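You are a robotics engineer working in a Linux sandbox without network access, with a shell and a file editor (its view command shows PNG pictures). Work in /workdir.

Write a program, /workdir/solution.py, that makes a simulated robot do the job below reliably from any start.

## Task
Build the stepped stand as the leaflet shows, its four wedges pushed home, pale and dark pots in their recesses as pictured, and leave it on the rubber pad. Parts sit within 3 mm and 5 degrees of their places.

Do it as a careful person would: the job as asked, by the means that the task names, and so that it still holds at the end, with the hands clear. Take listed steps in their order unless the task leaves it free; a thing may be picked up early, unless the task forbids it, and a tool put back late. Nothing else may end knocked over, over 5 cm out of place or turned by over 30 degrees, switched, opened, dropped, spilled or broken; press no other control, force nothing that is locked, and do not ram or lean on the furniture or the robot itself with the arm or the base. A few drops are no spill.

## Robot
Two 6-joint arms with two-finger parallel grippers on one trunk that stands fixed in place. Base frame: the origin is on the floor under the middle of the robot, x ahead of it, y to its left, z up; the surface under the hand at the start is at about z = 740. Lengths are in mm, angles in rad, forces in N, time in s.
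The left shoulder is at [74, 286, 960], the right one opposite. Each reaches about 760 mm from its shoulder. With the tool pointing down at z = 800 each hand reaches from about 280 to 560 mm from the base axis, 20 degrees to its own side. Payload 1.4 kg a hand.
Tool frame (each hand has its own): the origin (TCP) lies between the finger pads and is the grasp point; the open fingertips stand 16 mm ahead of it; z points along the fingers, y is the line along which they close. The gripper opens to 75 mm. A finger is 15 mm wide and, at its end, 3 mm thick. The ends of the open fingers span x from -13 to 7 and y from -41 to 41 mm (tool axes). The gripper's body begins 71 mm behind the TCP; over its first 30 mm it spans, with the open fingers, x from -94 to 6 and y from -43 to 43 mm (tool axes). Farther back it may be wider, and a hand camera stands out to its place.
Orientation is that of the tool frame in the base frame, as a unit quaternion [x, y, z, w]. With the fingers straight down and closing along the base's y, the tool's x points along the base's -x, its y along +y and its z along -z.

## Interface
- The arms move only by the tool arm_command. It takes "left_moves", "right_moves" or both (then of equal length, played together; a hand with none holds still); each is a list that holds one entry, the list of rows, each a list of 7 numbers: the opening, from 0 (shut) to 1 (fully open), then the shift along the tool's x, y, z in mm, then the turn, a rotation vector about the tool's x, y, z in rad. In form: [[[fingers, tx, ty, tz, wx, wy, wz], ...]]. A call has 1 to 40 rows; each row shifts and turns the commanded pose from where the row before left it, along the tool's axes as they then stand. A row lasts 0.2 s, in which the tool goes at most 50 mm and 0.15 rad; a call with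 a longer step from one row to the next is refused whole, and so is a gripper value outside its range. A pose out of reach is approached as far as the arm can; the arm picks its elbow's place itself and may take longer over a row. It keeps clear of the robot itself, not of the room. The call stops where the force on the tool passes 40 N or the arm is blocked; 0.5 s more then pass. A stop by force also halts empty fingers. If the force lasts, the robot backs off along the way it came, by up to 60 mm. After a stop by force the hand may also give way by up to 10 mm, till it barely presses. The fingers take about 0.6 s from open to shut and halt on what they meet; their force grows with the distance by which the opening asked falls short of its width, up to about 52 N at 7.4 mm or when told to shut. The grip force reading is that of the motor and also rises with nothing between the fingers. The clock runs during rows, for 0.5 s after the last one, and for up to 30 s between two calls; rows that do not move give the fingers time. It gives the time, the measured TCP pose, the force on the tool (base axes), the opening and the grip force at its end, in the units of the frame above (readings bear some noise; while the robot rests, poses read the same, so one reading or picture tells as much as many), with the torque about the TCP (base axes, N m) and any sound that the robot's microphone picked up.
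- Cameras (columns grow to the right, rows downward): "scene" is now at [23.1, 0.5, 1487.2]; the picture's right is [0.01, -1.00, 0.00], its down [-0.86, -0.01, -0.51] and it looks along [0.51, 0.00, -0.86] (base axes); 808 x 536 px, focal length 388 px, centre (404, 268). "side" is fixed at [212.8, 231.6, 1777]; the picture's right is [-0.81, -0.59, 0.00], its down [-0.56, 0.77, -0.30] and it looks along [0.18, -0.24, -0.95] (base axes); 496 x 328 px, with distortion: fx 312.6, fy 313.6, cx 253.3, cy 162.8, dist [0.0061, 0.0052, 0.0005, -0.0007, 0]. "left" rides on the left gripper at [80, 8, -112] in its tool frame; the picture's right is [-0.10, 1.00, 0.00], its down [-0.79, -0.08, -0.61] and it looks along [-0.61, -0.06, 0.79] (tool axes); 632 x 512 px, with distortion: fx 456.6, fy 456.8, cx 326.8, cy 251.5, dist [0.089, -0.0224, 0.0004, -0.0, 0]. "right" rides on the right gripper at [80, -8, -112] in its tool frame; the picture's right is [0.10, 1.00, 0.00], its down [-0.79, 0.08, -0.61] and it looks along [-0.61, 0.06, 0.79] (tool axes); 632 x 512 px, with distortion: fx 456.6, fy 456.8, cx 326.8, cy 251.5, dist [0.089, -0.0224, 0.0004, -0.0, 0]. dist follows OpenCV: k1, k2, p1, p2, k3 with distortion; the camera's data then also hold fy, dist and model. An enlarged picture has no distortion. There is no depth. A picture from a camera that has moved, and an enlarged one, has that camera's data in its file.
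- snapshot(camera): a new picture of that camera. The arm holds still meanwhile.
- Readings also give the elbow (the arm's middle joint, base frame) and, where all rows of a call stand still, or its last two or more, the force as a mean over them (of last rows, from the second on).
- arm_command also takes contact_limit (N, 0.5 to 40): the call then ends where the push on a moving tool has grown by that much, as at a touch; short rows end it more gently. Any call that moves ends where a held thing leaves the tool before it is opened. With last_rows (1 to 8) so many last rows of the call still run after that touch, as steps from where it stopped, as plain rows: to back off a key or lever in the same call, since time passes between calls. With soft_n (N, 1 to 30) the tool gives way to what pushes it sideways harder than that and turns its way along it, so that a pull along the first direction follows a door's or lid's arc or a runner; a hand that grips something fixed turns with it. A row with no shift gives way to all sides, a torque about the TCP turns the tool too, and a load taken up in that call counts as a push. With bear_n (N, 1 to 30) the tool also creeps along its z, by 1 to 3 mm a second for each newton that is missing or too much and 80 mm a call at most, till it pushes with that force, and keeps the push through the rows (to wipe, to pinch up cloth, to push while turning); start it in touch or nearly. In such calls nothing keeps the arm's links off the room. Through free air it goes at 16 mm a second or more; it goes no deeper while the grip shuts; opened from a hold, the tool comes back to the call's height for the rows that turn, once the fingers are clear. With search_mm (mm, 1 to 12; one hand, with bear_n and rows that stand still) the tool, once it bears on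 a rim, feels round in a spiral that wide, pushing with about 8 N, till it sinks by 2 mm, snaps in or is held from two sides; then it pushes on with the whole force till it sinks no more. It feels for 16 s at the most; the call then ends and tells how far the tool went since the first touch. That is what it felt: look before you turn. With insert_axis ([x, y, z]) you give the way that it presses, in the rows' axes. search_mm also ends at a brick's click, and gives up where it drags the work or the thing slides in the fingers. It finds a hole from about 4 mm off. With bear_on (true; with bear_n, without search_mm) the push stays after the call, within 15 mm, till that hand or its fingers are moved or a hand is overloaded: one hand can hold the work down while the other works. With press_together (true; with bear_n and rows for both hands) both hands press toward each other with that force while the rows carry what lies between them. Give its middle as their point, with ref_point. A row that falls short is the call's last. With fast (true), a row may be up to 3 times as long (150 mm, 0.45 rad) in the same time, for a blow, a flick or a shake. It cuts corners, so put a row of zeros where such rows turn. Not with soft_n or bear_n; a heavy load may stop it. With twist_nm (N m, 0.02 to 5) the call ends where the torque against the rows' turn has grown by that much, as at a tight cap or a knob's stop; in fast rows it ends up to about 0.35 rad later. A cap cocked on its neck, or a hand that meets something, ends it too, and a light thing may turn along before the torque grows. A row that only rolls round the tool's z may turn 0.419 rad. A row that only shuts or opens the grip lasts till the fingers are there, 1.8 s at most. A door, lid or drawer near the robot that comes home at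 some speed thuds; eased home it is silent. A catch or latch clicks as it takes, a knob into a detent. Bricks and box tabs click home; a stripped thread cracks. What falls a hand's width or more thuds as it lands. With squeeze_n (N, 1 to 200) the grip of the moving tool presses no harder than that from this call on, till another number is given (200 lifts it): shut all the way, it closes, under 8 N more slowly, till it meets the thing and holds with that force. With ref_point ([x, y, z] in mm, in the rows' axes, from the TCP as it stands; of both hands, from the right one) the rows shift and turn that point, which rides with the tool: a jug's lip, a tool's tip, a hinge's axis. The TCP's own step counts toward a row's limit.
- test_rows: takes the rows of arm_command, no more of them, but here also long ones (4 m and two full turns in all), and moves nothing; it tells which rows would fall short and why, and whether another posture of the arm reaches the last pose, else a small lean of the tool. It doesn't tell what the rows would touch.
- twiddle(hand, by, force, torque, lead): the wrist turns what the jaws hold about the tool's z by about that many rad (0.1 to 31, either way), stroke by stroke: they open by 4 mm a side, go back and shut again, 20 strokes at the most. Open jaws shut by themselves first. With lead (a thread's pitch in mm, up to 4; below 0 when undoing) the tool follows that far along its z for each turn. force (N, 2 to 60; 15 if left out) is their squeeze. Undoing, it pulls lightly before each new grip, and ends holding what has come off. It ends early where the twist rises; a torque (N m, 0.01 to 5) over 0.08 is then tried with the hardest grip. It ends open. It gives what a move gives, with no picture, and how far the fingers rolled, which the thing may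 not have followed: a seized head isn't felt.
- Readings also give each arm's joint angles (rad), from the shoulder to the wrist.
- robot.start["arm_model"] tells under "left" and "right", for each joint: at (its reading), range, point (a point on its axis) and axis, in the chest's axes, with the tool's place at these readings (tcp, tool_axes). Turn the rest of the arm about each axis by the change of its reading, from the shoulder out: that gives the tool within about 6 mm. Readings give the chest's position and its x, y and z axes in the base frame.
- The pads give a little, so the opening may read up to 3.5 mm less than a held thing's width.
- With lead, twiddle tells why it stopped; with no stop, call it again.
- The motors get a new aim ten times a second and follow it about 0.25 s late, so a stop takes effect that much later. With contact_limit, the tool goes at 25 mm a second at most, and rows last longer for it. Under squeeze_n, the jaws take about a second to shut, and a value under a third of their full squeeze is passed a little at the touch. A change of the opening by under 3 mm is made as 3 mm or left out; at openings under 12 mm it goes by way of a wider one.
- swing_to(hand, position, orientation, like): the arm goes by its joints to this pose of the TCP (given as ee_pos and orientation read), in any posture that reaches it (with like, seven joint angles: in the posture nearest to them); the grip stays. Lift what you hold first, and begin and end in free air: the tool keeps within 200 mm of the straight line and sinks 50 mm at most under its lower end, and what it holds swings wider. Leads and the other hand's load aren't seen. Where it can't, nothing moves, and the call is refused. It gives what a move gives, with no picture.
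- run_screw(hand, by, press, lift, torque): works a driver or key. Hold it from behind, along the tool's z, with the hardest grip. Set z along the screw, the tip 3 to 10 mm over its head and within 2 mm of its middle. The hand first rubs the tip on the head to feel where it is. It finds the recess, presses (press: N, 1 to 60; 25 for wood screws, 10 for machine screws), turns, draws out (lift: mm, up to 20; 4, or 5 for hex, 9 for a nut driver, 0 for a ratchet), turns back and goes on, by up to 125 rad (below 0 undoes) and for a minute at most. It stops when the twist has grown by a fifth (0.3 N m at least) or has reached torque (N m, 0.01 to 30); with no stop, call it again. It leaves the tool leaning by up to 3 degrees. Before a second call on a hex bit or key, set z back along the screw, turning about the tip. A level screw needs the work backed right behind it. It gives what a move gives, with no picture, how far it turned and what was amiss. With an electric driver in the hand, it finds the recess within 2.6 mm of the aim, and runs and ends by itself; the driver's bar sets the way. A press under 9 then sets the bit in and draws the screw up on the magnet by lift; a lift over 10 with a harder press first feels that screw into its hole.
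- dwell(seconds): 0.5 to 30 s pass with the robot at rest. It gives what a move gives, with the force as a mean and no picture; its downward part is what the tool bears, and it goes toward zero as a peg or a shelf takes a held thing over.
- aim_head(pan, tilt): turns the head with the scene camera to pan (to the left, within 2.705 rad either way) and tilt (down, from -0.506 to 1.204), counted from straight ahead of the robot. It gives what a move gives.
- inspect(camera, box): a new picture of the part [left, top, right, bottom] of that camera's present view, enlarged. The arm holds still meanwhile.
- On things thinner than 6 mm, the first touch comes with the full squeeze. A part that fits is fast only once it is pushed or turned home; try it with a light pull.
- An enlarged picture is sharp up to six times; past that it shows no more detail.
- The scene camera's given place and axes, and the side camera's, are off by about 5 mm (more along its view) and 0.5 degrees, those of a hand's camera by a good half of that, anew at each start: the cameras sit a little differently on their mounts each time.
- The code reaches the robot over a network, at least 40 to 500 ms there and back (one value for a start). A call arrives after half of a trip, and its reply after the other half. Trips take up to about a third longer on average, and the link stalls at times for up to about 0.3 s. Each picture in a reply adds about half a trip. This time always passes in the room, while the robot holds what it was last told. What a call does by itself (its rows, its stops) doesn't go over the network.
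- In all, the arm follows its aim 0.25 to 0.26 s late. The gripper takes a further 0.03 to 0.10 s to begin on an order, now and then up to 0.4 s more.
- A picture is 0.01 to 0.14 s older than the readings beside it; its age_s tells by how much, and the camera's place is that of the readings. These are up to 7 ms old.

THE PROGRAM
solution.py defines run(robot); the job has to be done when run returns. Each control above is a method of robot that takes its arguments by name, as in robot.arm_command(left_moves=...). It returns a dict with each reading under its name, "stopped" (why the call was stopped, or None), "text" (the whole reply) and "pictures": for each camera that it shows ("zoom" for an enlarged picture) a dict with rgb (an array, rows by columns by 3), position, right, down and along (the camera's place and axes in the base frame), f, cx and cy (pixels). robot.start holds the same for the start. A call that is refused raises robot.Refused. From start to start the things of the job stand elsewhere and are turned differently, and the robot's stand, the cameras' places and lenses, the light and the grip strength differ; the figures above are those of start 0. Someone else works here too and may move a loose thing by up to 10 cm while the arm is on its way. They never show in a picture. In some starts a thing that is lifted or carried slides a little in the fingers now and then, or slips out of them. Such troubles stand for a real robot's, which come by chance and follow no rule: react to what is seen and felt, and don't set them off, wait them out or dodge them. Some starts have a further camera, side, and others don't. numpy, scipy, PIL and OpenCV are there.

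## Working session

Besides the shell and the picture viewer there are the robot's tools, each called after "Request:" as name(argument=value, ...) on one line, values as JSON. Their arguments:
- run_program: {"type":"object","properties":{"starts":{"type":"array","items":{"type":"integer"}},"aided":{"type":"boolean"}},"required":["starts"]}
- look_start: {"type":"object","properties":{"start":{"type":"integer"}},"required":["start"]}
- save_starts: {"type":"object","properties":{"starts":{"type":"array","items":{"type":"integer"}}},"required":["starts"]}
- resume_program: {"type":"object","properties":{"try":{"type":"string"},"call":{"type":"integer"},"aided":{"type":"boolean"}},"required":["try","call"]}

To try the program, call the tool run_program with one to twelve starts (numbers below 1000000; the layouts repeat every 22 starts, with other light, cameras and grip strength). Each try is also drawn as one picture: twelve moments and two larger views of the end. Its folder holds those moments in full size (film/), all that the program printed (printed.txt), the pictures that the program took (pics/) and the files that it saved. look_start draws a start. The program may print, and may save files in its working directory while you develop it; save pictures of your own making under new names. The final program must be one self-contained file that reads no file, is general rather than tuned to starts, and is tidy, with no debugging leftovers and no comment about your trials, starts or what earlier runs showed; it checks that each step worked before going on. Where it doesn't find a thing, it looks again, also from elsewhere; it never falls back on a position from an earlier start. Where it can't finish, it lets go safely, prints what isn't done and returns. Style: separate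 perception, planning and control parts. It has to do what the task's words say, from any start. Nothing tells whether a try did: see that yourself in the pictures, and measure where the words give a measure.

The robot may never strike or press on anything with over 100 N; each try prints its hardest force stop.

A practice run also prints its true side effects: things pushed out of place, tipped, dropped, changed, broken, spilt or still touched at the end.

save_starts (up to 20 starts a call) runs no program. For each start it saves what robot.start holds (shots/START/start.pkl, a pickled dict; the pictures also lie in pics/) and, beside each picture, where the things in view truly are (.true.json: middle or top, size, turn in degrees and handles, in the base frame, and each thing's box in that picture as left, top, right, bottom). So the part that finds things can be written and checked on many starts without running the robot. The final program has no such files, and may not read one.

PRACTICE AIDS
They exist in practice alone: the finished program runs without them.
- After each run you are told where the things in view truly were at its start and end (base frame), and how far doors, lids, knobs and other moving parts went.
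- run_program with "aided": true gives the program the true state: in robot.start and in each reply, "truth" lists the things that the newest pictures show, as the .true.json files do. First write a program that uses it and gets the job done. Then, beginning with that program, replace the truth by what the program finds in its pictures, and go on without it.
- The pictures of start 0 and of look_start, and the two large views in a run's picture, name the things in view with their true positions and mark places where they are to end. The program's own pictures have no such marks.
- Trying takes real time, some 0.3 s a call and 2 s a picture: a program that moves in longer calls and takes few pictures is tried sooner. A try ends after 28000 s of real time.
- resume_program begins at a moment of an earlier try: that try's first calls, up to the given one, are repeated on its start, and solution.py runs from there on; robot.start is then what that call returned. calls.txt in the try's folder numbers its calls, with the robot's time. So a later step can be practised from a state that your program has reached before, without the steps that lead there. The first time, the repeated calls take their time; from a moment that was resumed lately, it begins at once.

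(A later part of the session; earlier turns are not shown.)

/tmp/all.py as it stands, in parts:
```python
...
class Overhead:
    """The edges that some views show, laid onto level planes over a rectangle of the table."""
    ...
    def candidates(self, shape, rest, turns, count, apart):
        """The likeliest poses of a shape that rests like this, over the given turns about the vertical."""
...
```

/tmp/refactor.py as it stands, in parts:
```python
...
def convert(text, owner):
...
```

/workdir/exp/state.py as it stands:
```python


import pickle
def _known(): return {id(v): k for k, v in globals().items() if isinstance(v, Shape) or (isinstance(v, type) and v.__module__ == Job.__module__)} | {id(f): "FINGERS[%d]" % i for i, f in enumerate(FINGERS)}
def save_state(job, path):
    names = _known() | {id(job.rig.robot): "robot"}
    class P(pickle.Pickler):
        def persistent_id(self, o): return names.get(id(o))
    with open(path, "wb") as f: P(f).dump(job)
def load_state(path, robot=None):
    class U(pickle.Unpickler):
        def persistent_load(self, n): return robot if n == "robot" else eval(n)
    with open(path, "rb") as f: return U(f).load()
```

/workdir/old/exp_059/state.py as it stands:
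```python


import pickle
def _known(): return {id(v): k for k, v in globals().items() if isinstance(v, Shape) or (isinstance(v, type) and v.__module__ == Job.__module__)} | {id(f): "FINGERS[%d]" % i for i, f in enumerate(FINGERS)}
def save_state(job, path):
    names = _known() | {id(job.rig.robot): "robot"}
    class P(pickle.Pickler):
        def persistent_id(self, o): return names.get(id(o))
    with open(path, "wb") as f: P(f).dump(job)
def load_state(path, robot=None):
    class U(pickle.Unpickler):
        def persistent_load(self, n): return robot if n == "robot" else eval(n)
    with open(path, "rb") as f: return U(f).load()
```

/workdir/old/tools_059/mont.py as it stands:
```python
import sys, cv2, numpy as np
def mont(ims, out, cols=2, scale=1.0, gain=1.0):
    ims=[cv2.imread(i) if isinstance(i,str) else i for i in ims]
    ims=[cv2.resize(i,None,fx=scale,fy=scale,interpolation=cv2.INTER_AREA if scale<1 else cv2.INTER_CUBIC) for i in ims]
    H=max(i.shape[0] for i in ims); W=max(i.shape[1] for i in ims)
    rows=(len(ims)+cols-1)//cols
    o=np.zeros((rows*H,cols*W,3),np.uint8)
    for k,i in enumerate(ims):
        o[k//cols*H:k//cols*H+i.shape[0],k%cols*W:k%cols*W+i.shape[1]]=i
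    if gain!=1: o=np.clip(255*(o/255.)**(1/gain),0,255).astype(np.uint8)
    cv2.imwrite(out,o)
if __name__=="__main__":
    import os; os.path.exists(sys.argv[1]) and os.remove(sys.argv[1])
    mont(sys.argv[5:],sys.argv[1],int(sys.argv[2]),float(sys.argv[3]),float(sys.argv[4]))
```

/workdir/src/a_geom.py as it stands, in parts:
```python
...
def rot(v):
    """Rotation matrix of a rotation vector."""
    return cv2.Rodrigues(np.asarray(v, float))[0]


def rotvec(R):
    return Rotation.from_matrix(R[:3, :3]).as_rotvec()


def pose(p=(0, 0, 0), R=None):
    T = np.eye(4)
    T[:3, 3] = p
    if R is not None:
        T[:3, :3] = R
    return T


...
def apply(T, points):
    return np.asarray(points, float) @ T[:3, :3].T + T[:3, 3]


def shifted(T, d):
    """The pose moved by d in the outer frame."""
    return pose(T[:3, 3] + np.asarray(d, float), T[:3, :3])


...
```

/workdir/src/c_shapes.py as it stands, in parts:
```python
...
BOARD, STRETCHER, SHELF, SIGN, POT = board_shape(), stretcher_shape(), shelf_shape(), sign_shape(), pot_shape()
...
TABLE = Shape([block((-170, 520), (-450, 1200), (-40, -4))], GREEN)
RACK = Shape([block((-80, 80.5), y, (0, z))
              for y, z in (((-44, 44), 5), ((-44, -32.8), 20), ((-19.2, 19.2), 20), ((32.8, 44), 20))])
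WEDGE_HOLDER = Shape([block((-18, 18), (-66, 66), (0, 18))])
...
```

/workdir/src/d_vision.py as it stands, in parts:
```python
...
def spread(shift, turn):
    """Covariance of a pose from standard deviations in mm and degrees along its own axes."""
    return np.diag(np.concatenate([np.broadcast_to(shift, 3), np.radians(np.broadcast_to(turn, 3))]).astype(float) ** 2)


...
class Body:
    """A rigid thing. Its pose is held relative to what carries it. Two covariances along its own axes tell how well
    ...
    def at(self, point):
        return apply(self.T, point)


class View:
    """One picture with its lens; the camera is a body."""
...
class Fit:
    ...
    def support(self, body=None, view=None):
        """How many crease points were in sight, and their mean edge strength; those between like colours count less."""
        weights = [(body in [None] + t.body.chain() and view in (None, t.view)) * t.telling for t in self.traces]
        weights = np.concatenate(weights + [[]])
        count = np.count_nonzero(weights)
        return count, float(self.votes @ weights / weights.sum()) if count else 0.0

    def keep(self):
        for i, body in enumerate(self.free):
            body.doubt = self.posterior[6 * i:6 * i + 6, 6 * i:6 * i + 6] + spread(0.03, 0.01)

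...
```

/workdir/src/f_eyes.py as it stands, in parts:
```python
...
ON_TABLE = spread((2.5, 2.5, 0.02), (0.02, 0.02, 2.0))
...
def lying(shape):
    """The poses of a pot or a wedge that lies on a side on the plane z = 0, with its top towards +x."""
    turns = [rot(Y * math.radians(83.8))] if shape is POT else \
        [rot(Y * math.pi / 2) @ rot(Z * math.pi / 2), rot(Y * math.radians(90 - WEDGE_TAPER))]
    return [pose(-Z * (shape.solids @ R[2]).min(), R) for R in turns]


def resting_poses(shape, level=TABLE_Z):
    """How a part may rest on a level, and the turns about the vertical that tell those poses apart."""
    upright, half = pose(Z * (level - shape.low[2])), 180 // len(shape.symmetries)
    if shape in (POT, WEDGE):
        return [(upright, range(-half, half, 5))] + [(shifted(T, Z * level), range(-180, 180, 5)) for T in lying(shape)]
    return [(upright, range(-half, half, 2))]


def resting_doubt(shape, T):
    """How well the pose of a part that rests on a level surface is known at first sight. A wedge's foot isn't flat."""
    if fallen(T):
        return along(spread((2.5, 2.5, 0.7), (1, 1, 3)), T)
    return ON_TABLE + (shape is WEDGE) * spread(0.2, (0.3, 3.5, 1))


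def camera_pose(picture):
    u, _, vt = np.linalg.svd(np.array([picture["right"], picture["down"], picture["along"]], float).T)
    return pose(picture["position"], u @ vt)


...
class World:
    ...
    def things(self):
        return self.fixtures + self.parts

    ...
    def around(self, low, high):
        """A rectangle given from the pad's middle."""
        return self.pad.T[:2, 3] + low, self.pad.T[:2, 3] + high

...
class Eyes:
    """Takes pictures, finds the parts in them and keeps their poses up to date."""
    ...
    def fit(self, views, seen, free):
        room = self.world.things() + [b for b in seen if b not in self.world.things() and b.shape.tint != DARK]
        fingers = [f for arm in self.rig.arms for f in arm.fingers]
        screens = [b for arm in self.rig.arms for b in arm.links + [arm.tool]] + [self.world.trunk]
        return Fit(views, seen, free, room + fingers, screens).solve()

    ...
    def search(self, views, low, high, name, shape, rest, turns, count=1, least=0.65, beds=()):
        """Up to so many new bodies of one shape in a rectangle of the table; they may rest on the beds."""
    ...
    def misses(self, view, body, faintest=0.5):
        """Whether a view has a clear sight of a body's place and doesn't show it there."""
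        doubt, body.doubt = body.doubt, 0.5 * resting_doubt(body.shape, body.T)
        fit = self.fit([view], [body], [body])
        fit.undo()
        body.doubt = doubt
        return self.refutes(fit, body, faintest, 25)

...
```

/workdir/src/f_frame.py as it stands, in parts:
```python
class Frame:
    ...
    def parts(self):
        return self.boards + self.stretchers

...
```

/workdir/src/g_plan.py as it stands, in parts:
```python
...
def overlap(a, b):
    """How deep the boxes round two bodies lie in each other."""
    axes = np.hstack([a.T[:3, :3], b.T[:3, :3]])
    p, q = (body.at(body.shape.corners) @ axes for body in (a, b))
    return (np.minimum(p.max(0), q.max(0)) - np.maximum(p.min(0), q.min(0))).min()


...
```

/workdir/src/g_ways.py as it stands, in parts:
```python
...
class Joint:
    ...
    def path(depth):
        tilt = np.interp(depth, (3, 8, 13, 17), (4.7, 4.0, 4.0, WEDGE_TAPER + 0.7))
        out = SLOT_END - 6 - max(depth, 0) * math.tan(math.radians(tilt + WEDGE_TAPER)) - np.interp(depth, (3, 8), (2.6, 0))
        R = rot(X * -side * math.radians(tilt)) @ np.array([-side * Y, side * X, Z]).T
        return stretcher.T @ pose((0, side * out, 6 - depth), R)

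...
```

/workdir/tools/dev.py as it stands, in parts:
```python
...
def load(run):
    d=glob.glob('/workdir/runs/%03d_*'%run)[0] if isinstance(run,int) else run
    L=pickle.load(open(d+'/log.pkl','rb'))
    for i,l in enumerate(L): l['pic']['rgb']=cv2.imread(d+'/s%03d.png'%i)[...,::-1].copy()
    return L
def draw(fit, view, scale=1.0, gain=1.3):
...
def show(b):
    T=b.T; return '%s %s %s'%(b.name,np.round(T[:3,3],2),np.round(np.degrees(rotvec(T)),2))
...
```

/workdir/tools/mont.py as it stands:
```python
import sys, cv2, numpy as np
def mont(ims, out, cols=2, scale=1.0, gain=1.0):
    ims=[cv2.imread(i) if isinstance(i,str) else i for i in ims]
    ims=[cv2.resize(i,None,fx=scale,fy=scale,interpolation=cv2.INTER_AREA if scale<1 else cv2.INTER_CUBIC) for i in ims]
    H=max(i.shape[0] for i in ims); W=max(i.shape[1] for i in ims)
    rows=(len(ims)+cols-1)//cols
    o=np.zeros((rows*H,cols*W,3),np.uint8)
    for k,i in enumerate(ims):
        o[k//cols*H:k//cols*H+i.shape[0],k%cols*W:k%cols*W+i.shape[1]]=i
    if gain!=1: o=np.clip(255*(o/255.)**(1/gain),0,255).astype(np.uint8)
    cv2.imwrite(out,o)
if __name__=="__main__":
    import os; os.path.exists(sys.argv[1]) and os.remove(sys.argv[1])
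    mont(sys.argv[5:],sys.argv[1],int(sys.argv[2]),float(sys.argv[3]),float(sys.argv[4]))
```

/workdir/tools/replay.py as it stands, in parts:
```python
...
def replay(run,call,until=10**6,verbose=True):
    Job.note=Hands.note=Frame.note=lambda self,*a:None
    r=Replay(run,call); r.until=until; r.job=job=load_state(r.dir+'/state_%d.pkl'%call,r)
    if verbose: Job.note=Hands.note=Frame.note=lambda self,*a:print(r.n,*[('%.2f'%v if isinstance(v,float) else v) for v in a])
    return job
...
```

View /tmp/a.jpg

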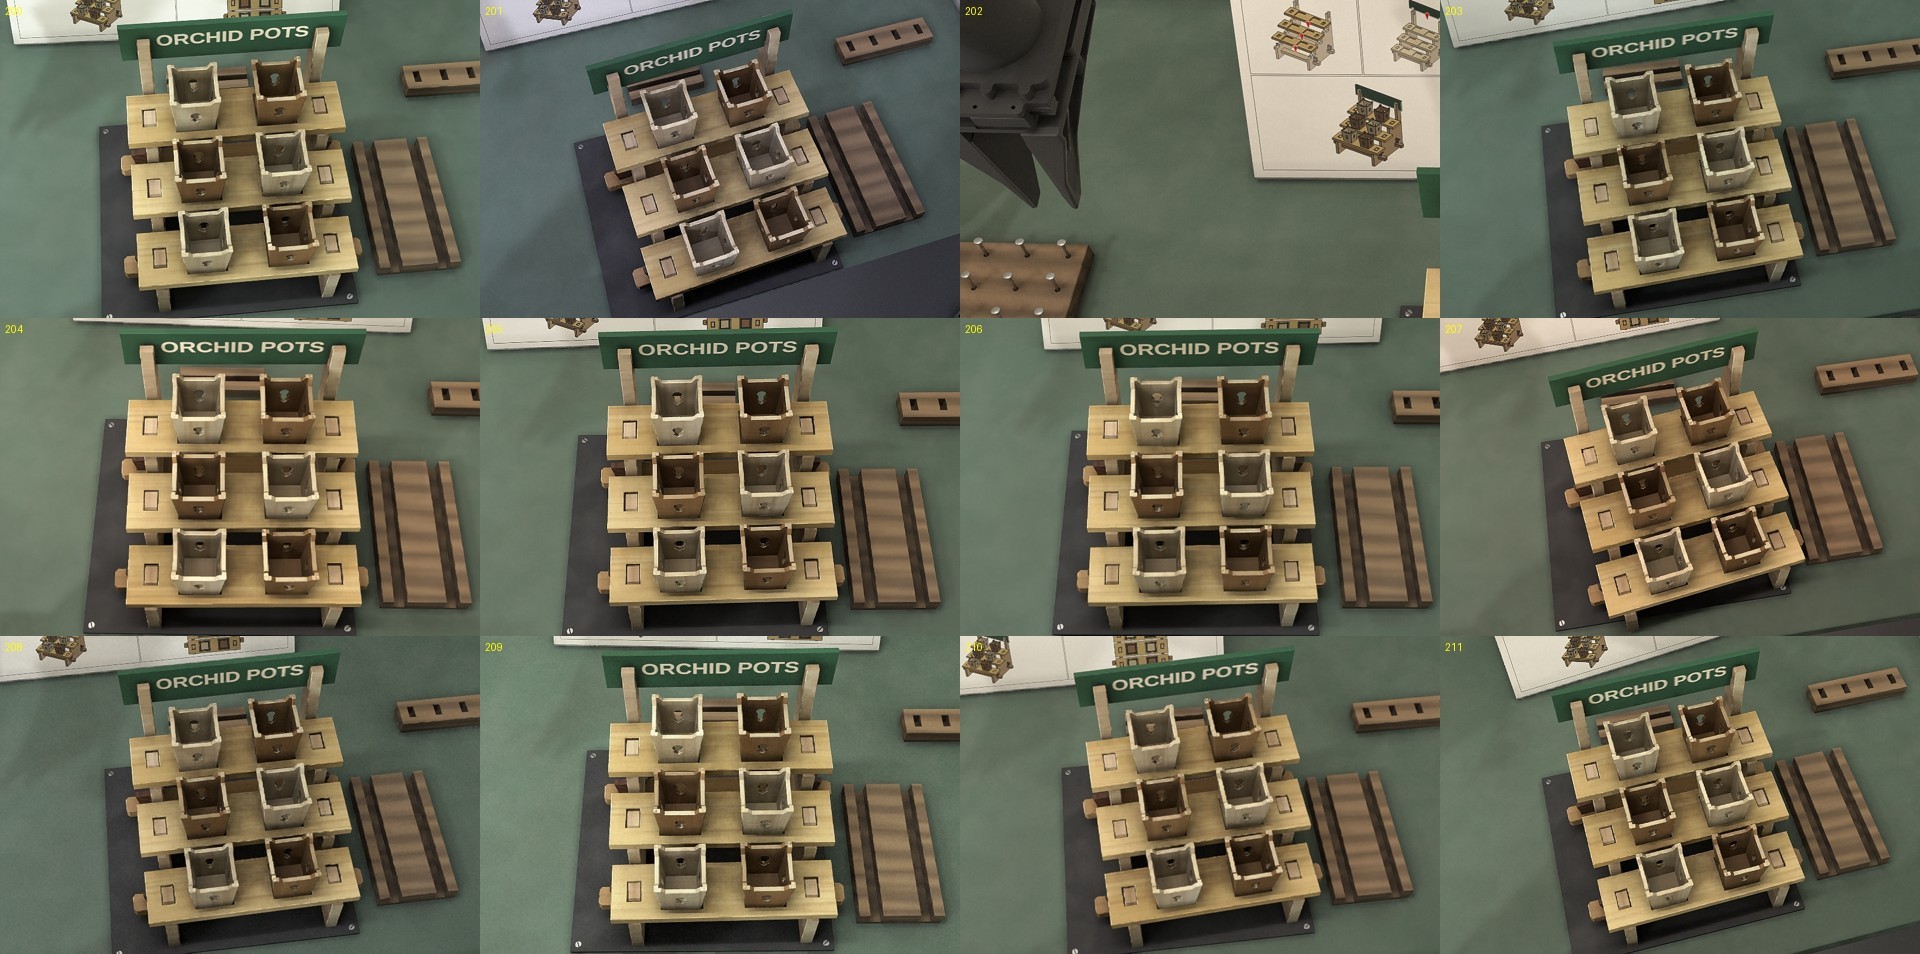

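```bash
cd /workdir; python3 - <<'E'
import glob,os,json
d='runs/068_start202/'
calls=[l.split() for l in open(d+'calls.txt') if l[0].isdigit()]
fs=sorted(glob.glob(d+'pics/*.png'),key=lambda p:int(os.path.basename(p).split('_')[0]))
out=[]
for c in calls:
    if 1500<float(c[1])<1720: out.append(c[0]+':'+c[1].split('.')[0]+c[3][0])
print(' '.join(out))
print(' '.join(os.path.basename(f)[:-4] for f in fs if 985<int(os.path.basename(f).split('_')[0])<1100))
E
```

```text
850:1500a 851:1502a 852:1503a 853:1505a 854:1505s 855:1511a 856:1511s 857:1512i 858:1513i 859:1515a 860:1517a 861:1518s 862:1518i 863:1522a 864:1522s 865:1522i 866:1525a 867:1526s 868:1526i 869:1529a 870:1531a 871:1533a 872:1535a 873:1537a 874:1537s 875:1537i 876:1540a 877:1541a 878:1544a 879:1544s 880:1545i 881:1548a 882:1548s 883:1548i 884:1552a 885:1552s 886:1552i 887:1555a 888:1557a 889:1559a 890:1561a 891:1561s 892:1562i 893:1564a 894:1565a 895:1568a 896:1568s 897:1569i 898:1572a 899:1572s 900:1573i 901:1576a 902:1578a 903:1580a 904:1581a 905:1583a 906:1583s 907:1584i 908:1586a 909:1587a 910:1589a 911:1590s 912:1590i 913:1597a 914:1597i 915:1598i 916:1599i 917:1600i 918:1604a 919:1604s 920:1606a 921:1608a 922:1608s 923:1610a 924:1612a 925:1613a 926:1615a 927:1616a 928:1618a 929:1619a 930:1621a 931:1623a 932:1623s 933:1626a 934:1627a 935:1629a 936:1630a 937:1632a 938:1633a 939:1634a 940:1636a 941:1638a 942:1639i 943:1640i 944:1640i 945:1641i 946:1645a 947:1645i 948:1645i 949:1648s 950:1649s 951:1652a 952:1652i 953:1653i 954:1653i 955:1654i 956:1654i 957:1655i 958:1662a 959:1663i 960:1663i 961:1664i 962:1664i 963:1665i 964:1665i 965:1671s 966:1672s 967:1679a 968:1679i 969:1679i 970:1680i 971:1680i 972:1681i 973:1681i 974:1687s 975:1689s 976:1695a 977:1695i 978:1696i 979:1696i 980:1697i 981:1697i 982:1698i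 983:1703s 984:1704s 985:1709a 986:1709i 987:1710i 988:1710i 989:1711i 990:1711i 991:1712i 992:1717s 993:1718s
993_right 1003_zoom 1004_zoom 1005_zoom 1006_zoom 1008_zoom 1009_zoom 1010_right 1011_right 1014_zoom 1015_zoom 1016_zoom 1017_zoom 1018_zoom 1019_zoom 1021_zoom 1022_zoom 1023_zoom 1024_zoom 1025_zoom 1026_zoom 1027_right 1028_right 1030_zoom 1031_zoom 1032_zoom 1033_zoom 1034_zoom 1035_zoom 1036_left 1037_left 1039_zoom 1040_zoom 1041_zoom 1042_zoom 1043_zoom 1044_zoom 1045_left 1046_left 1048_zoom 1049_zoom 1050_zoom 1051_zoom 1052_zoom 1053_zoom 1054_left 1055_left 1063_zoom 1064_zoom 1065_zoom 1066_zoom 1068_zoom 1069_zoom 1070_right 1072_right 1074_zoom 1075_zoom 1076_zoom 1077_zoom 1078_zoom 1079_zoom 1081_zoom 1082_zoom 1083_zoom 1084_zoom 1085_zoom 1086_zoom 1087_right 1088_right 1090_zoom 1091_zoom 1092_zoom 1093_zoom 1094_zoom 1095_zoom 1096_left 1097_left
```

```bash
cd /workdir; cat > tools/pics2.py <<'E'
"""pics2.py RUN COLS WIDTH CALL..: a mosaic of the pictures of these calls of a run without logs"""
import sys,glob,os
from PIL import Image, ImageDraw
def files(run):
    d='/workdir/runs/'+run+'/'
    calls=[l.split() for l in open(d+'calls.txt') if l[0].isdigit()]
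    pc=[int(c[0]) for c in calls if c[3] in('snapshot','inspect')]
    fs=sorted((p for p in glob.glob(d+'pics/*.png') if not os.path.basename(p).startswith('000')),key=lambda p:int(os.path.basename(p).split('_')[0]))
    return dict(zip(pc,fs)),len(pc),len(fs)
if __name__=='__main__':
    m,a,b=files(sys.argv[1]); cols,W=int(sys.argv[2]),int(sys.argv[3]); ims=[]
    for c in sys.argv[4:]:
        i=Image.open(m[int(c)]).convert('RGB'); i=i.resize((W,int(i.height*W/i.width))); ImageDraw.Draw(i).text((5,5),c,fill=(255,255,0)); ims.append(i)
    rows=[ims[i:i+cols] for i in range(0,len(ims),cols)]
    s=Image.new('RGB',(W*cols,sum(max(i.height for i in r) for r in rows))); y=0
    for r in rows:
        for k,i in enumerate(r): s.paste(i,(k*W,y))
        y+=max(i.height for i in r)
    s.save('/tmp/a.jpg',quality=88); print('ok',a,b)
E
python3 tools/pics2.py 068_start202 3 500 917 919 922 932 944 947
```

```text
ok 606 606
```

View /tmp/a.jpg

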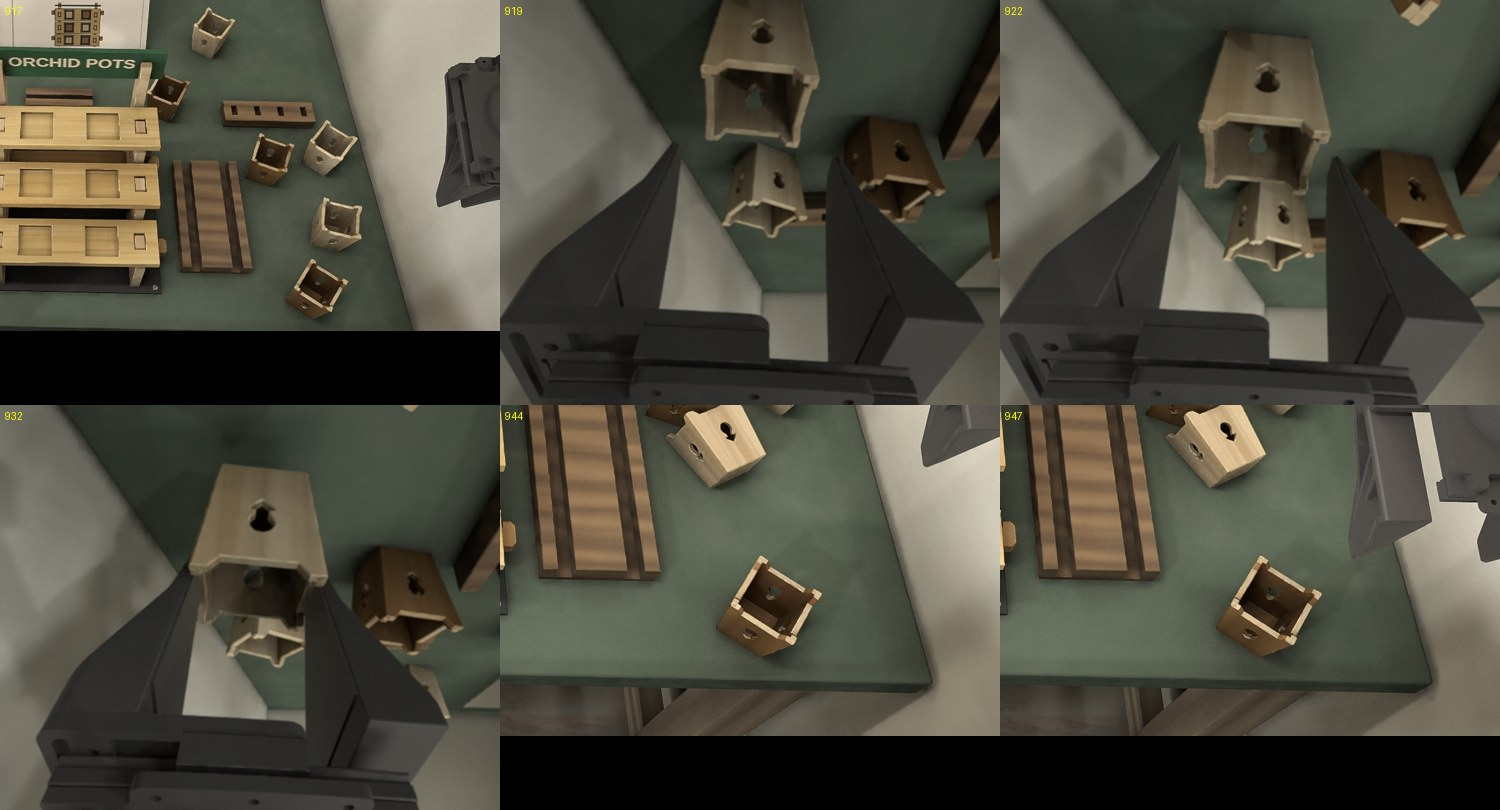

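```bash
cd /workdir; grep STATE runs/065_start114/log.txt | grep "step 19"; cat runs/068_start202/pics/1003_zoom.json | cut -c1-400; cat tools/dev.py | head -30; python3 tools/pics2.py 068_start202 3 500 945 950 953
```

```text
[1004 1510s] STATE pot 0 1 step 19
{"position": [22.9, 1.5, 1486.9], "right": [0.0221, -0.9998, 0.0], "down": [-0.8622, -0.019, -0.5063], "along": [0.5061, 0.0112, -0.8624], "f": 1292.1, "cx": 382.1, "cy": 289.9, "age_s": 0.033}
import glob, pickle, time, json, sys
for _f in sorted(glob.glob(__import__('os').environ.get('SRC','/workdir/src')+'/*.py')): exec(compile(open(_f).read(), _f, 'exec'))
from mont import mont
np.set_printoptions(precision=2, suppress=True, linewidth=200)
def camT(p):
    R=np.array([p['right'],p['down'],p['along']]).T
    u,_,vt=np.linalg.svd(R); return pose(p['position'],u@vt)
def load(run):
    d=glob.glob('/workdir/runs/%03d_*'%run)[0] if isinstance(run,int) else run
    L=pickle.load(open(d+'/log.pkl','rb'))
    for i,l in enumerate(L): l['pic']['rgb']=cv2.imread(d+'/s%03d.png'%i)[...,::-1].copy()
    return L
def draw(fit, view, scale=1.0, gain=1.3):
    im=np.clip(255*(view.rgb[...,::-1]/255.)**(1/gain),0,255).astype(np.uint8)
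    im=cv2.resize(im,None,fx=scale,fy=scale,interpolation=cv2.INTER_CUBIC); k=0
    for t in fit.traces:
        v=fit.votes[k:k+len(t)]; k+=len(t)
        if t.view is not view: continue
        for p,s in zip(view.project(t.body.at(t.local))[0],v):
            c=(0,255,0) if s>0.5 else (0,255,255) if s>0.2 else (0,0,255)
            cv2.circle(im,tuple(np.rint(((p+.5)*scale-.5)*16).astype(int)),16,c,-1,cv2.LINE_AA,4)
    return im
def show(b):
    T=b.T; return '%s %s %s'%(b.name,np.round(T[:3,3],2),np.round(np.degrees(rotvec(T)),2))
exec(open('/workdir/exp/state.py').read())
def P6(T): return '%s %s' % (T[:3, 3], np.degrees(rotvec(T)))
ok 606 606
```

View /tmp/a.jpg

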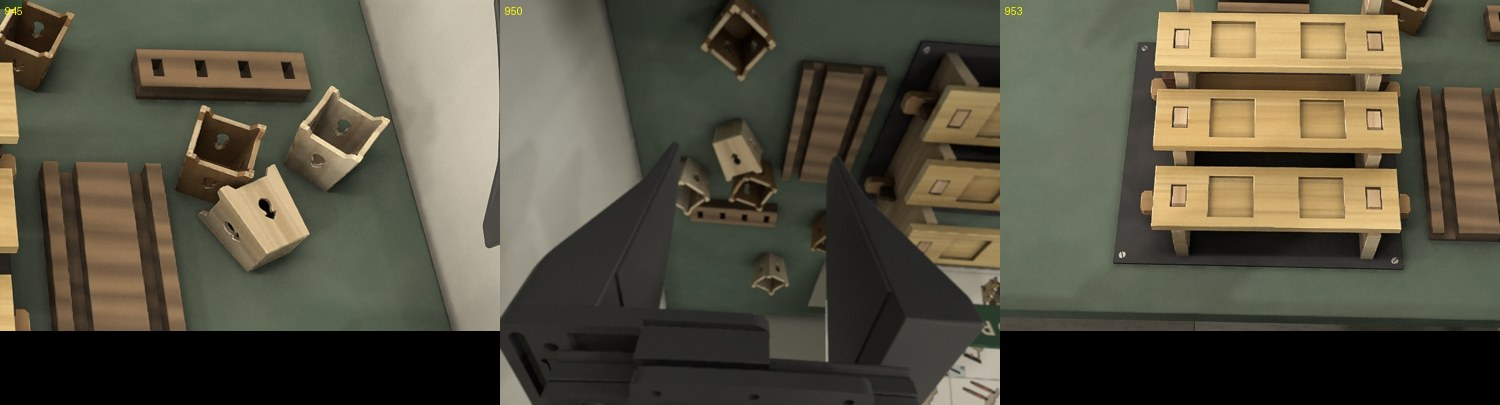

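```bash
cd /workdir/tools; cat > r_202.py <<'E'
from replay import *
import pics2
m,_,_=pics2.files('068_start202')
job=replay('065_start114',1004,10**6,False); eyes,world=job.eyes,job.world
def pic(c):
    p=json.load(open(m[c][:-4]+'.json')); p['rgb']=cv2.imread(m[c])[...,::-1].copy(); return p
eyes.head=Body('head',None,camera_pose(pic(917)),doubt=spread((5,5,8),0.5))
V=lambda c:View(pic(c),eyes.head)
print(world.pad.T[:3,3])
world.parts=[b for b in world.parts if b.shape is not POT]
low,high=world.around((-170,-450),(380,-120))
pots=eyes.search([V(917)],low,high,'pot',POT,*resting_poses(POT)[0],6,0.5)
keep,world.parts=world.parts,pots
for _ in range(2):
    eyes.head.doubt=spread((5,5,8),0.5)
    for p in pots: p.doubt=ON_TABLE
    fx=[b for b in world.fixtures if b.shape in(RACK,WEDGE_HOLDER)]
    eyes.fit([V(917),V(953)],[world.pad]+pots+fx,[eyes.head]+pots).keep()
world.parts=keep+pots
for p in pots: print(show(p))
part=min(pots,key=lambda b:np.linalg.norm(b.T[:2,3]-(377,-361)))
world.placed=[b for b in keep]
if __name__=='__main__':
    world.parts.remove(part)
    of=Eyes.fit
    def f(self,v,seen,free):
        T=free[0].T; fit=of(self,v,seen,free); print(' fit',T[:3,3],np.degrees(rotvec(T)),fit.support()); return fit
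    Eyes.fit=f
    views=[V(944),V(945)]
    lo,hi=np.array([250,-450]),np.array([560,-180])
    rest,turns=resting_poses(POT)[1]
    for s,T in Overhead(views,lo,hi).candidates(POT,rest,np.radians(turns),6,25):
        b=Body('pot',POT,T,doubt=resting_doubt(POT,T)); print('%.2f'%s,T[:3,3],[round(overlap(b,o)) for o in pots if o is not part]); eyes.fit(views,[b],[b])
    for p in pots: print(eyes.misses(V(945),p))
E
python3 r_202.py 2>&1 | tail -40
```

```text
[421.5  -5.3 744. ]
pot [ 473.2 -278.1  740. ] [ -0.   -0.  -22.1]
pot [ 286.  -306.1  740. ] [  0.    0.  -36.7]
pot [ 710.8 -224.1  740. ] [  0.   0. -35.]
pot [ 495.6 -364.2  740. ] [  0.   0. -40.]
pot [ 376.2 -350.   740. ] [  0.    0.  -14.4]
pot [ 581.8 -144.8  740. ] [ -0.   -0.  -27.1]
0.60 [ 310.  -327.   757.9] [-101, 45, -266, -143, -254]
 fit [ 310.  -327.   757.9] [-100.7   31.8  112.3] (np.int64(88), 0.2776663297875322)
0.60 [ 520.  -348.   757.9] [-27, -161, -186, 40, -177]
 fit [ 520.  -348.   757.9] [  91.4   42.6 -101.9] (np.int64(37), 0.1958763905566455)
0.58 [ 518.5 -384.   757.9] [-17, -150, -196, 48, -182]
 fit [ 518.5 -384.   757.9] [-97.7  35.5 108.9] (np.int64(85), 0.2617205299584966)
0.57 [ 508.  -291.   757.9] [45, -109, -123, -18, -116]
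 fit [ 508.  -291.   757.9] [-106.7   23.6  118.9] (np.int64(66), 0.35869439640869694)
0.53 [ 509.5 -211.5  757.9] [7, -124, -140, -60, -63]
 fit [ 509.5 -211.5  757.9] [ 78.3  54.8 -87.3] (np.int64(86), 0.2399904051701209)
0.52 [ 485.5 -391.5  757.9] [-22, -164, -185, 43, -179]
 fit [ 485.5 -391.5  757.9] [-40.   76.8  44.6] (np.int64(50), 0.19182947187765167)
 fit [ 473.2 -278.1  740. ] [ -0.   -0.  -22.1] (np.int64(161), 0.7350929138018528)
False
 fit [ 286.  -306.1  740. ] [  0.    0.  -36.7] (np.int64(0), 0.0)
False
 fit [ 710.8 -224.1  740. ] [  0.   0. -35.] (np.int64(0), 0.0)
False
 fit [ 495.6 -364.2  740. ] [  0.   0. -40.] (np.int64(179), 0.8488679739438992)
False
 fit [ 376.2 -350.   740. ] [  0.    0.  -14.4] (np.int64(192), 0.02055116490352977)
True
 fit [ 581.8 -144.8  740. ] [ -0.   -0.  -27.1] (np.int64(58), 0.8620698112390194)
False
```

```bash
cd /workdir/tools; cat > r_tmp.py <<'E'
from r_202 import *
world.parts.remove(part)
for cs in ((944,945),(947,948)):
  views=[V(c) for c in cs]
  lo,hi=np.array([250,-450]),np.array([560,-180])
  rest,turns=resting_poses(POT)[1]
  print('apart',0.6*np.ptp(apply(rest,POT.corners),axis=0)[:2].min())
  for k,(s,T) in enumerate(Overhead(views,lo,hi).candidates(POT,rest,np.radians(turns),40,30)):
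    b=Body('pot',POT,T,doubt=resting_doubt(POT,T)); ov=max(overlap(b,o) for o in world.things() if o.shape is not TABLE)
    if np.linalg.norm(b.at(POT.middle)[:2]-(432,-300))<45: print(k,'%.2f'%s,b.at(POT.middle),'yaw %.0f'%np.degrees(math.atan2(T[1,2],T[0,2])),'ov %.0f'%ov,eyes.fit(views,[b],[b]).support())
T=pose((432,-300,0),rot(Z*math.radians(27)))@shifted(lying(POT)[0],(-28,0,740))
b=Body('pot',POT,T,doubt=spread(5,5)); fit=eyes.fit(views,[b],[b]); print(fit.support(),b.at(POT.middle),b.T[:3,3],b.T[:3,2],b.T[:3,1])
cv2.imwrite('/tmp/a.jpg',draw(fit,views[1],1.0))
E
python3 r_tmp.py 2>&1 | tail -14
```

```text
pot [ 286.  -306.1  740. ] [  0.    0.  -36.7]
pot [ 710.8 -224.1  740. ] [  0.   0. -35.]
pot [ 495.6 -364.2  740. ] [  0.   0. -40.]
pot [ 376.2 -350.   740. ] [  0.    0.  -14.4]
pot [ 581.8 -144.8  740. ] [ -0.   -0.  -27.1]
apart 28.800000000000004
7 0.51 [ 432.3 -300.4  760.9] yaw 25 ov 17 (np.int64(248), 0.8844279626717839)
13 0.38 [ 415.3 -292.7  760.9] yaw -150 ov 8 (np.int64(262), 0.20320474754765128)
17 0.35 [ 432.6 -295.3  760.9] yaw 110 ov 14 (np.int64(332), 0.28316645626422604)
apart 28.800000000000004
6 0.51 [ 432.3 -300.4  760.9] yaw 25 ov 17 (np.int64(248), 0.8845930909353937)
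13 0.37 [ 415.3 -292.7  760.9] yaw -150 ov 8 (np.int64(301), 0.18124024363150062)
17 0.35 [ 432.6 -295.3  760.9] yaw 110 ov 14 (np.int64(323), 0.3039197470366446)
(np.int64(251), 0.9018473778289047) [ 429.  -298.9  764.8] [ 404.6 -311.3  761.7] [0.9 0.4 0.1] [-0.5  0.9 -0. ]
```

```bash
cd /workdir; python3 - <<'E'
import glob
from PIL import Image, ImageDraw
fs=sorted(glob.glob('runs/068_start207/film/*.png'))[3:11]
ims=[]
for f in fs:
    i=Image.open(f).convert('RGB'); w,h=i.size
    i=i.crop((int(.36*w),int(.28*h),int(.72*w),int(.72*h))).resize((400,324),Image.LANCZOS); ImageDraw.Draw(i).text((5,5),f.split('/')[-1],fill=(255,255,0)); ims.append(i)
S=Image.new('RGB',(1600,648))
for k,i in enumerate(ims): S.paste(i,(k%4*400,k//4*324))
S.save('/tmp/a.jpg',quality=90); print('ok')
E
for d in runs/06[257]_start*; do [ -f $d/log.txt ] && echo -n "$(basename $d | sed s/_start/:/) " && awk '/STATE/{s=$NF} /NOTE watch/{gsub(/[][]/," "); last[s]=sprintf("%d,%d,%.0f",$5,$6,$10)} END{for(k=10;k<=25;k++) if(k in last && (k<=15||k==17||k==19||k==25)) printf "%d:%s ",k,last[k]; print ""}' $d/log.txt; done | cut -c1-170 | tail -22
```

```text
ok
062:103 17:309,-16,3 
065:108 10:344,-69,1 11:342,-70,-0 12:343,-69,-0 13:343,-69,-0 14:343,-69,-0 17:343,-69,-0 19:343,-69,-0 25:342,-69,-0 
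065:109 
065:110 10:406,-17,1 11:406,-21,2 12:406,-22,2 13:407,-22,3 14:408,-22,3 17:407,-19,3 19:407,-19,3 25:408,-19,3 
065:111 10:413,-69,0 11:413,-70,0 12:412,-72,2 13:413,-72,2 14:414,-72,2 17:414,-74,1 19:414,-73,1 25:414,-74,1 
065:112 10:408,-65,2 11:408,-64,2 12:408,-64,2 13:408,-64,2 14:408,-63,2 17:407,-61,1 19:407,-62,1 25:408,-61,1 
065:113 10:306,-112,1 11:304,-114,1 12:304,-113,2 13:304,-113,2 14:304,-114,2 17:310,-107,3 19:310,-107,3 
065:114 10:412,-29,0 11:412,-30,0 12:412,-28,-0 13:413,-28,-0 14:413,-28,-0 17:414,-25,1 19:414,-26,1 25:414,-26,1 
065:115 10:335,-73,-6 11:334,-72,-6 12:334,-71,-5 13:334,-72,-5 14:335,-72,-5 17:335,-72,-5 19:335,-72,-5 25:334,-72,-5 
065:116 10:348,-22,1 11:348,-22,0 12:346,-18,-0 13:348,-18,-1 14:350,-17,-1 17:350,-16,-1 19:350,-16,-1 25:350,-16,-1 
065:117 10:412,-19,1 11:411,-20,0 12:411,-19,0 13:410,-19,0 14:410,-18,0 17:410,-18,0 19:410,-18,0 25:410,-18,0 
065:118 10:401,-20,1 11:401,-20,1 12:400,-20,1 13:400,-20,0 14:400,-19,1 17:400,-18,0 19:400,-18,0 25:400,-18,0 
065:119 10:352,-77,2 11:350,-77,1 12:350,-77,1 13:351,-78,0 14:350,-78,1 17:350,-78,1 19:350,-79,1 25:350,-78,1 
067:120 10:404,-63,0 11:403,-66,0 12:404,-66,1 13:404,-66,1 14:404,-66,1 15:404,-66,1 17:404,-66,1 19:404,-66,1 
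067:124 10:404,-111,2 11:404,-112,2 12:404,-113,2 13:403,-113,2 14:404,-113,2 17:404,-113,2 19:404,-113,2 25:404,-113,2 
067:126 10:401,-11,0 11:401,-13,0 12:400,-12,0 13:402,-12,1 14:402,-12,1 17:402,-13,1 19:402,-13,1 25:402,-13,1 
067:130 10:364,-67,1 11:365,-68,1 12:363,-69,2 13:363,-70,2 14:364,-71,1 17:363,-69,0 19:363,-69,0 25:363,-69,-0 
067:131 10:441,-78,1 11:440,-79,1 12:440,-78,1 13:441,-78,1 14:442,-77,1 15:442,-77,1 
067:135 10:300,-116,2 11:297,-113,5 12:296,-112,5 13:296,-112,4 14:297,-111,5 17:297,-110,5 19:297,-110,5 25:297,-110,5 
067:153 10:441,-71,0 11:439,-73,1 12:438,-72,1 13:438,-73,1 14:439,-72,1 17:439,-72,1 
067:175 10:447,-66,1 11:446,-66,1 12:444,-68,2 13:445,-68,2 14:445,-68,2 17:445,-69,2 19:445,-69,2 
```

View /tmp/a.jpg

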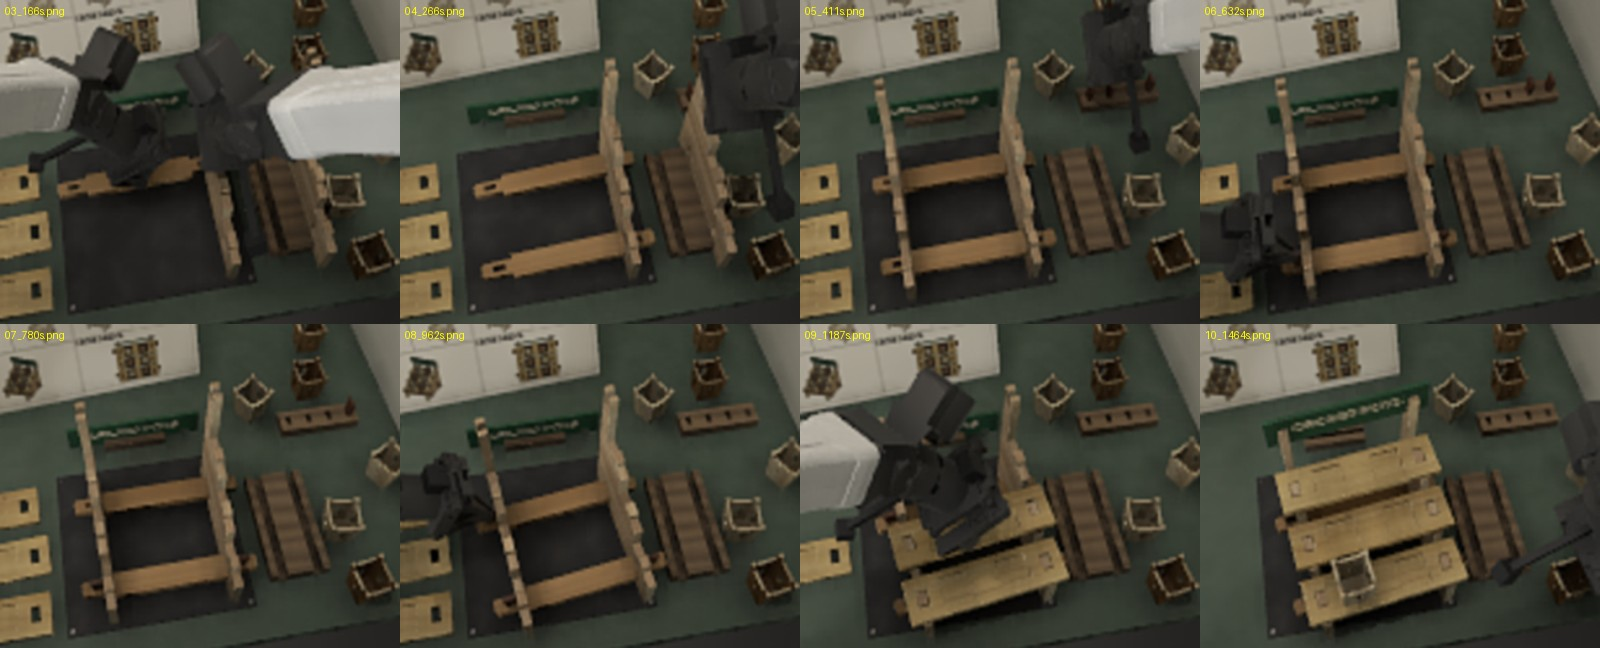

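```bash
cd /workdir; for d in runs/0[4-6]*_start*; do [ -f $d/log.txt ] && awk -v d=$(basename $d) '/STATE/{s=$NF} /NOTE watch/{g=$0; gsub(/[][]/," ",g); split(g,a," "); w=sprintf("%d,%d,%.1f",a[5],a[6],a[10]); if(p){print d,"step",s,p,b,"->",w; p=""}} /> strain_boards/{p=$1" "prev; b=w} /> (centre_frame|square_frame|wedge)/{prev=$4}' $d/log.txt; done | cut -c1-110 | tail -32; sed -n 1,200p src/f_frame.py | grep -n "def watch" -A22
```

```text
051_start57 step 14 [612 square_frame 349,-118,2.9 -> 349,-118,3.1
052_start61 step 11 [291 wedge 350,-72,0.4 -> 349,-72,0.3
052_start63 step 11 [316 wedge 355,-67,0.8 -> 355,-67,0.7
052_start71 step 11 [333 wedge 344,-62,0.5 -> 344,-62,0.4
052_start71 step 11 [370 wedge 344,-62,0.4 -> 344,-62,0.1
060_start102 step 11 [363 wedge 407,-122,1.3 -> 407,-121,1.0
060_start102 step 14 [702 square_frame 408,-121,1.6 -> 408,-121,1.6
060_start105 step 11 [355 wedge 354,-65,2.0 -> 354,-64,1.9
060_start107 step 11 [321 wedge 350,-72,1.6 -> 350,-71,1.6
060_start91 step 14 [847 square_frame 297,-107,7.7 -> 297,-108,7.7
063_start104 step 11 [499 centre_frame 439,-13,12.6 -> 390,-14,1.1
064_start104 step 11 [499 centre_frame 439,-13,12.6 -> 389,-13,1.0
065_start108 step 11 [346 centre_frame 343,-70,-0.1 -> 342,-70,-0.4
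065_start113 step 11 [373 centre_frame 305,-116,1.3 -> 305,-115,1.1
065_start113 step 11 [409 centre_frame 305,-115,1.1 -> 304,-114,1.3
065_start113 step 14 [712 centre_frame 304,-114,1.7 -> 304,-114,1.9
065_start119 step 11 [370 centre_frame 351,-79,1.6 -> 351,-79,1.4
065_start119 step 11 [411 centre_frame 351,-79,1.4 -> 350,-77,0.9
067_start153 step 11 [465 centre_frame 439,-73,1.0 -> 439,-74,0.9
067_start153 step 11 [501 centre_frame 439,-74,0.9 -> 439,-73,0.6
56:    def watch(self):
57-        """Measures the frame afresh, searching the pad for it if need be, and then what lies across it."""
58-        eyes, before = self.eyes, self.base.T
59-        view = eyes.scene_view(corners_of(self.parts()))
60-        if min(self.fit(view, before)) < 0.55:
61-            low, high = self.world.around(-220, 220)
62-            view = eyes.scene_view(block(*zip(low, high), (PAD_Z, PAD_Z + 60)))
63-            likely = Overhead([view], low, high).candidates(FRAME, pose(Z * PAD_Z), np.radians(range(-40, 41, 2)), 6, 12)
64-            self.fit(view, max([before] + [T for _, T in likely], key=lambda T: sum(self.fit(view, T))))
65-            view = eyes.scene_view(corners_of(self.parts()))
66-            if max(self.fit(view, self.base.T)) < 0.45:
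67-                self.fit(view, before)
68-                raise Trouble("the frame can't be made out")
69-        across = [part for part in self.world.placed if part.shape in (SHELF, SIGN)]
70-        for part, x, z in zip(across, (*STEP_X, POST_X), (*STEP_Z, SLOT_Z - NOTCH_DEPTH)):
71-            part.T, part.doubt = self.bridge(x, z, (0, 0)), spread((0.6, 0.6, 0.1), (0.05, 0.2, 0.3))
72-        if across:
73-            eyes.fit([view], across, across).keep()
74-
75-    def spans(self, xs, zs):
76-        """How much farther apart than is due the boards are at some of their points."""
77-        first, second = self.boards
78-        return apply(inv(first.T) @ second.T, [(x, 0, z) for x, z in np.broadcast(xs, zs)])[:, 1] - 2 * BOARD_Y
```

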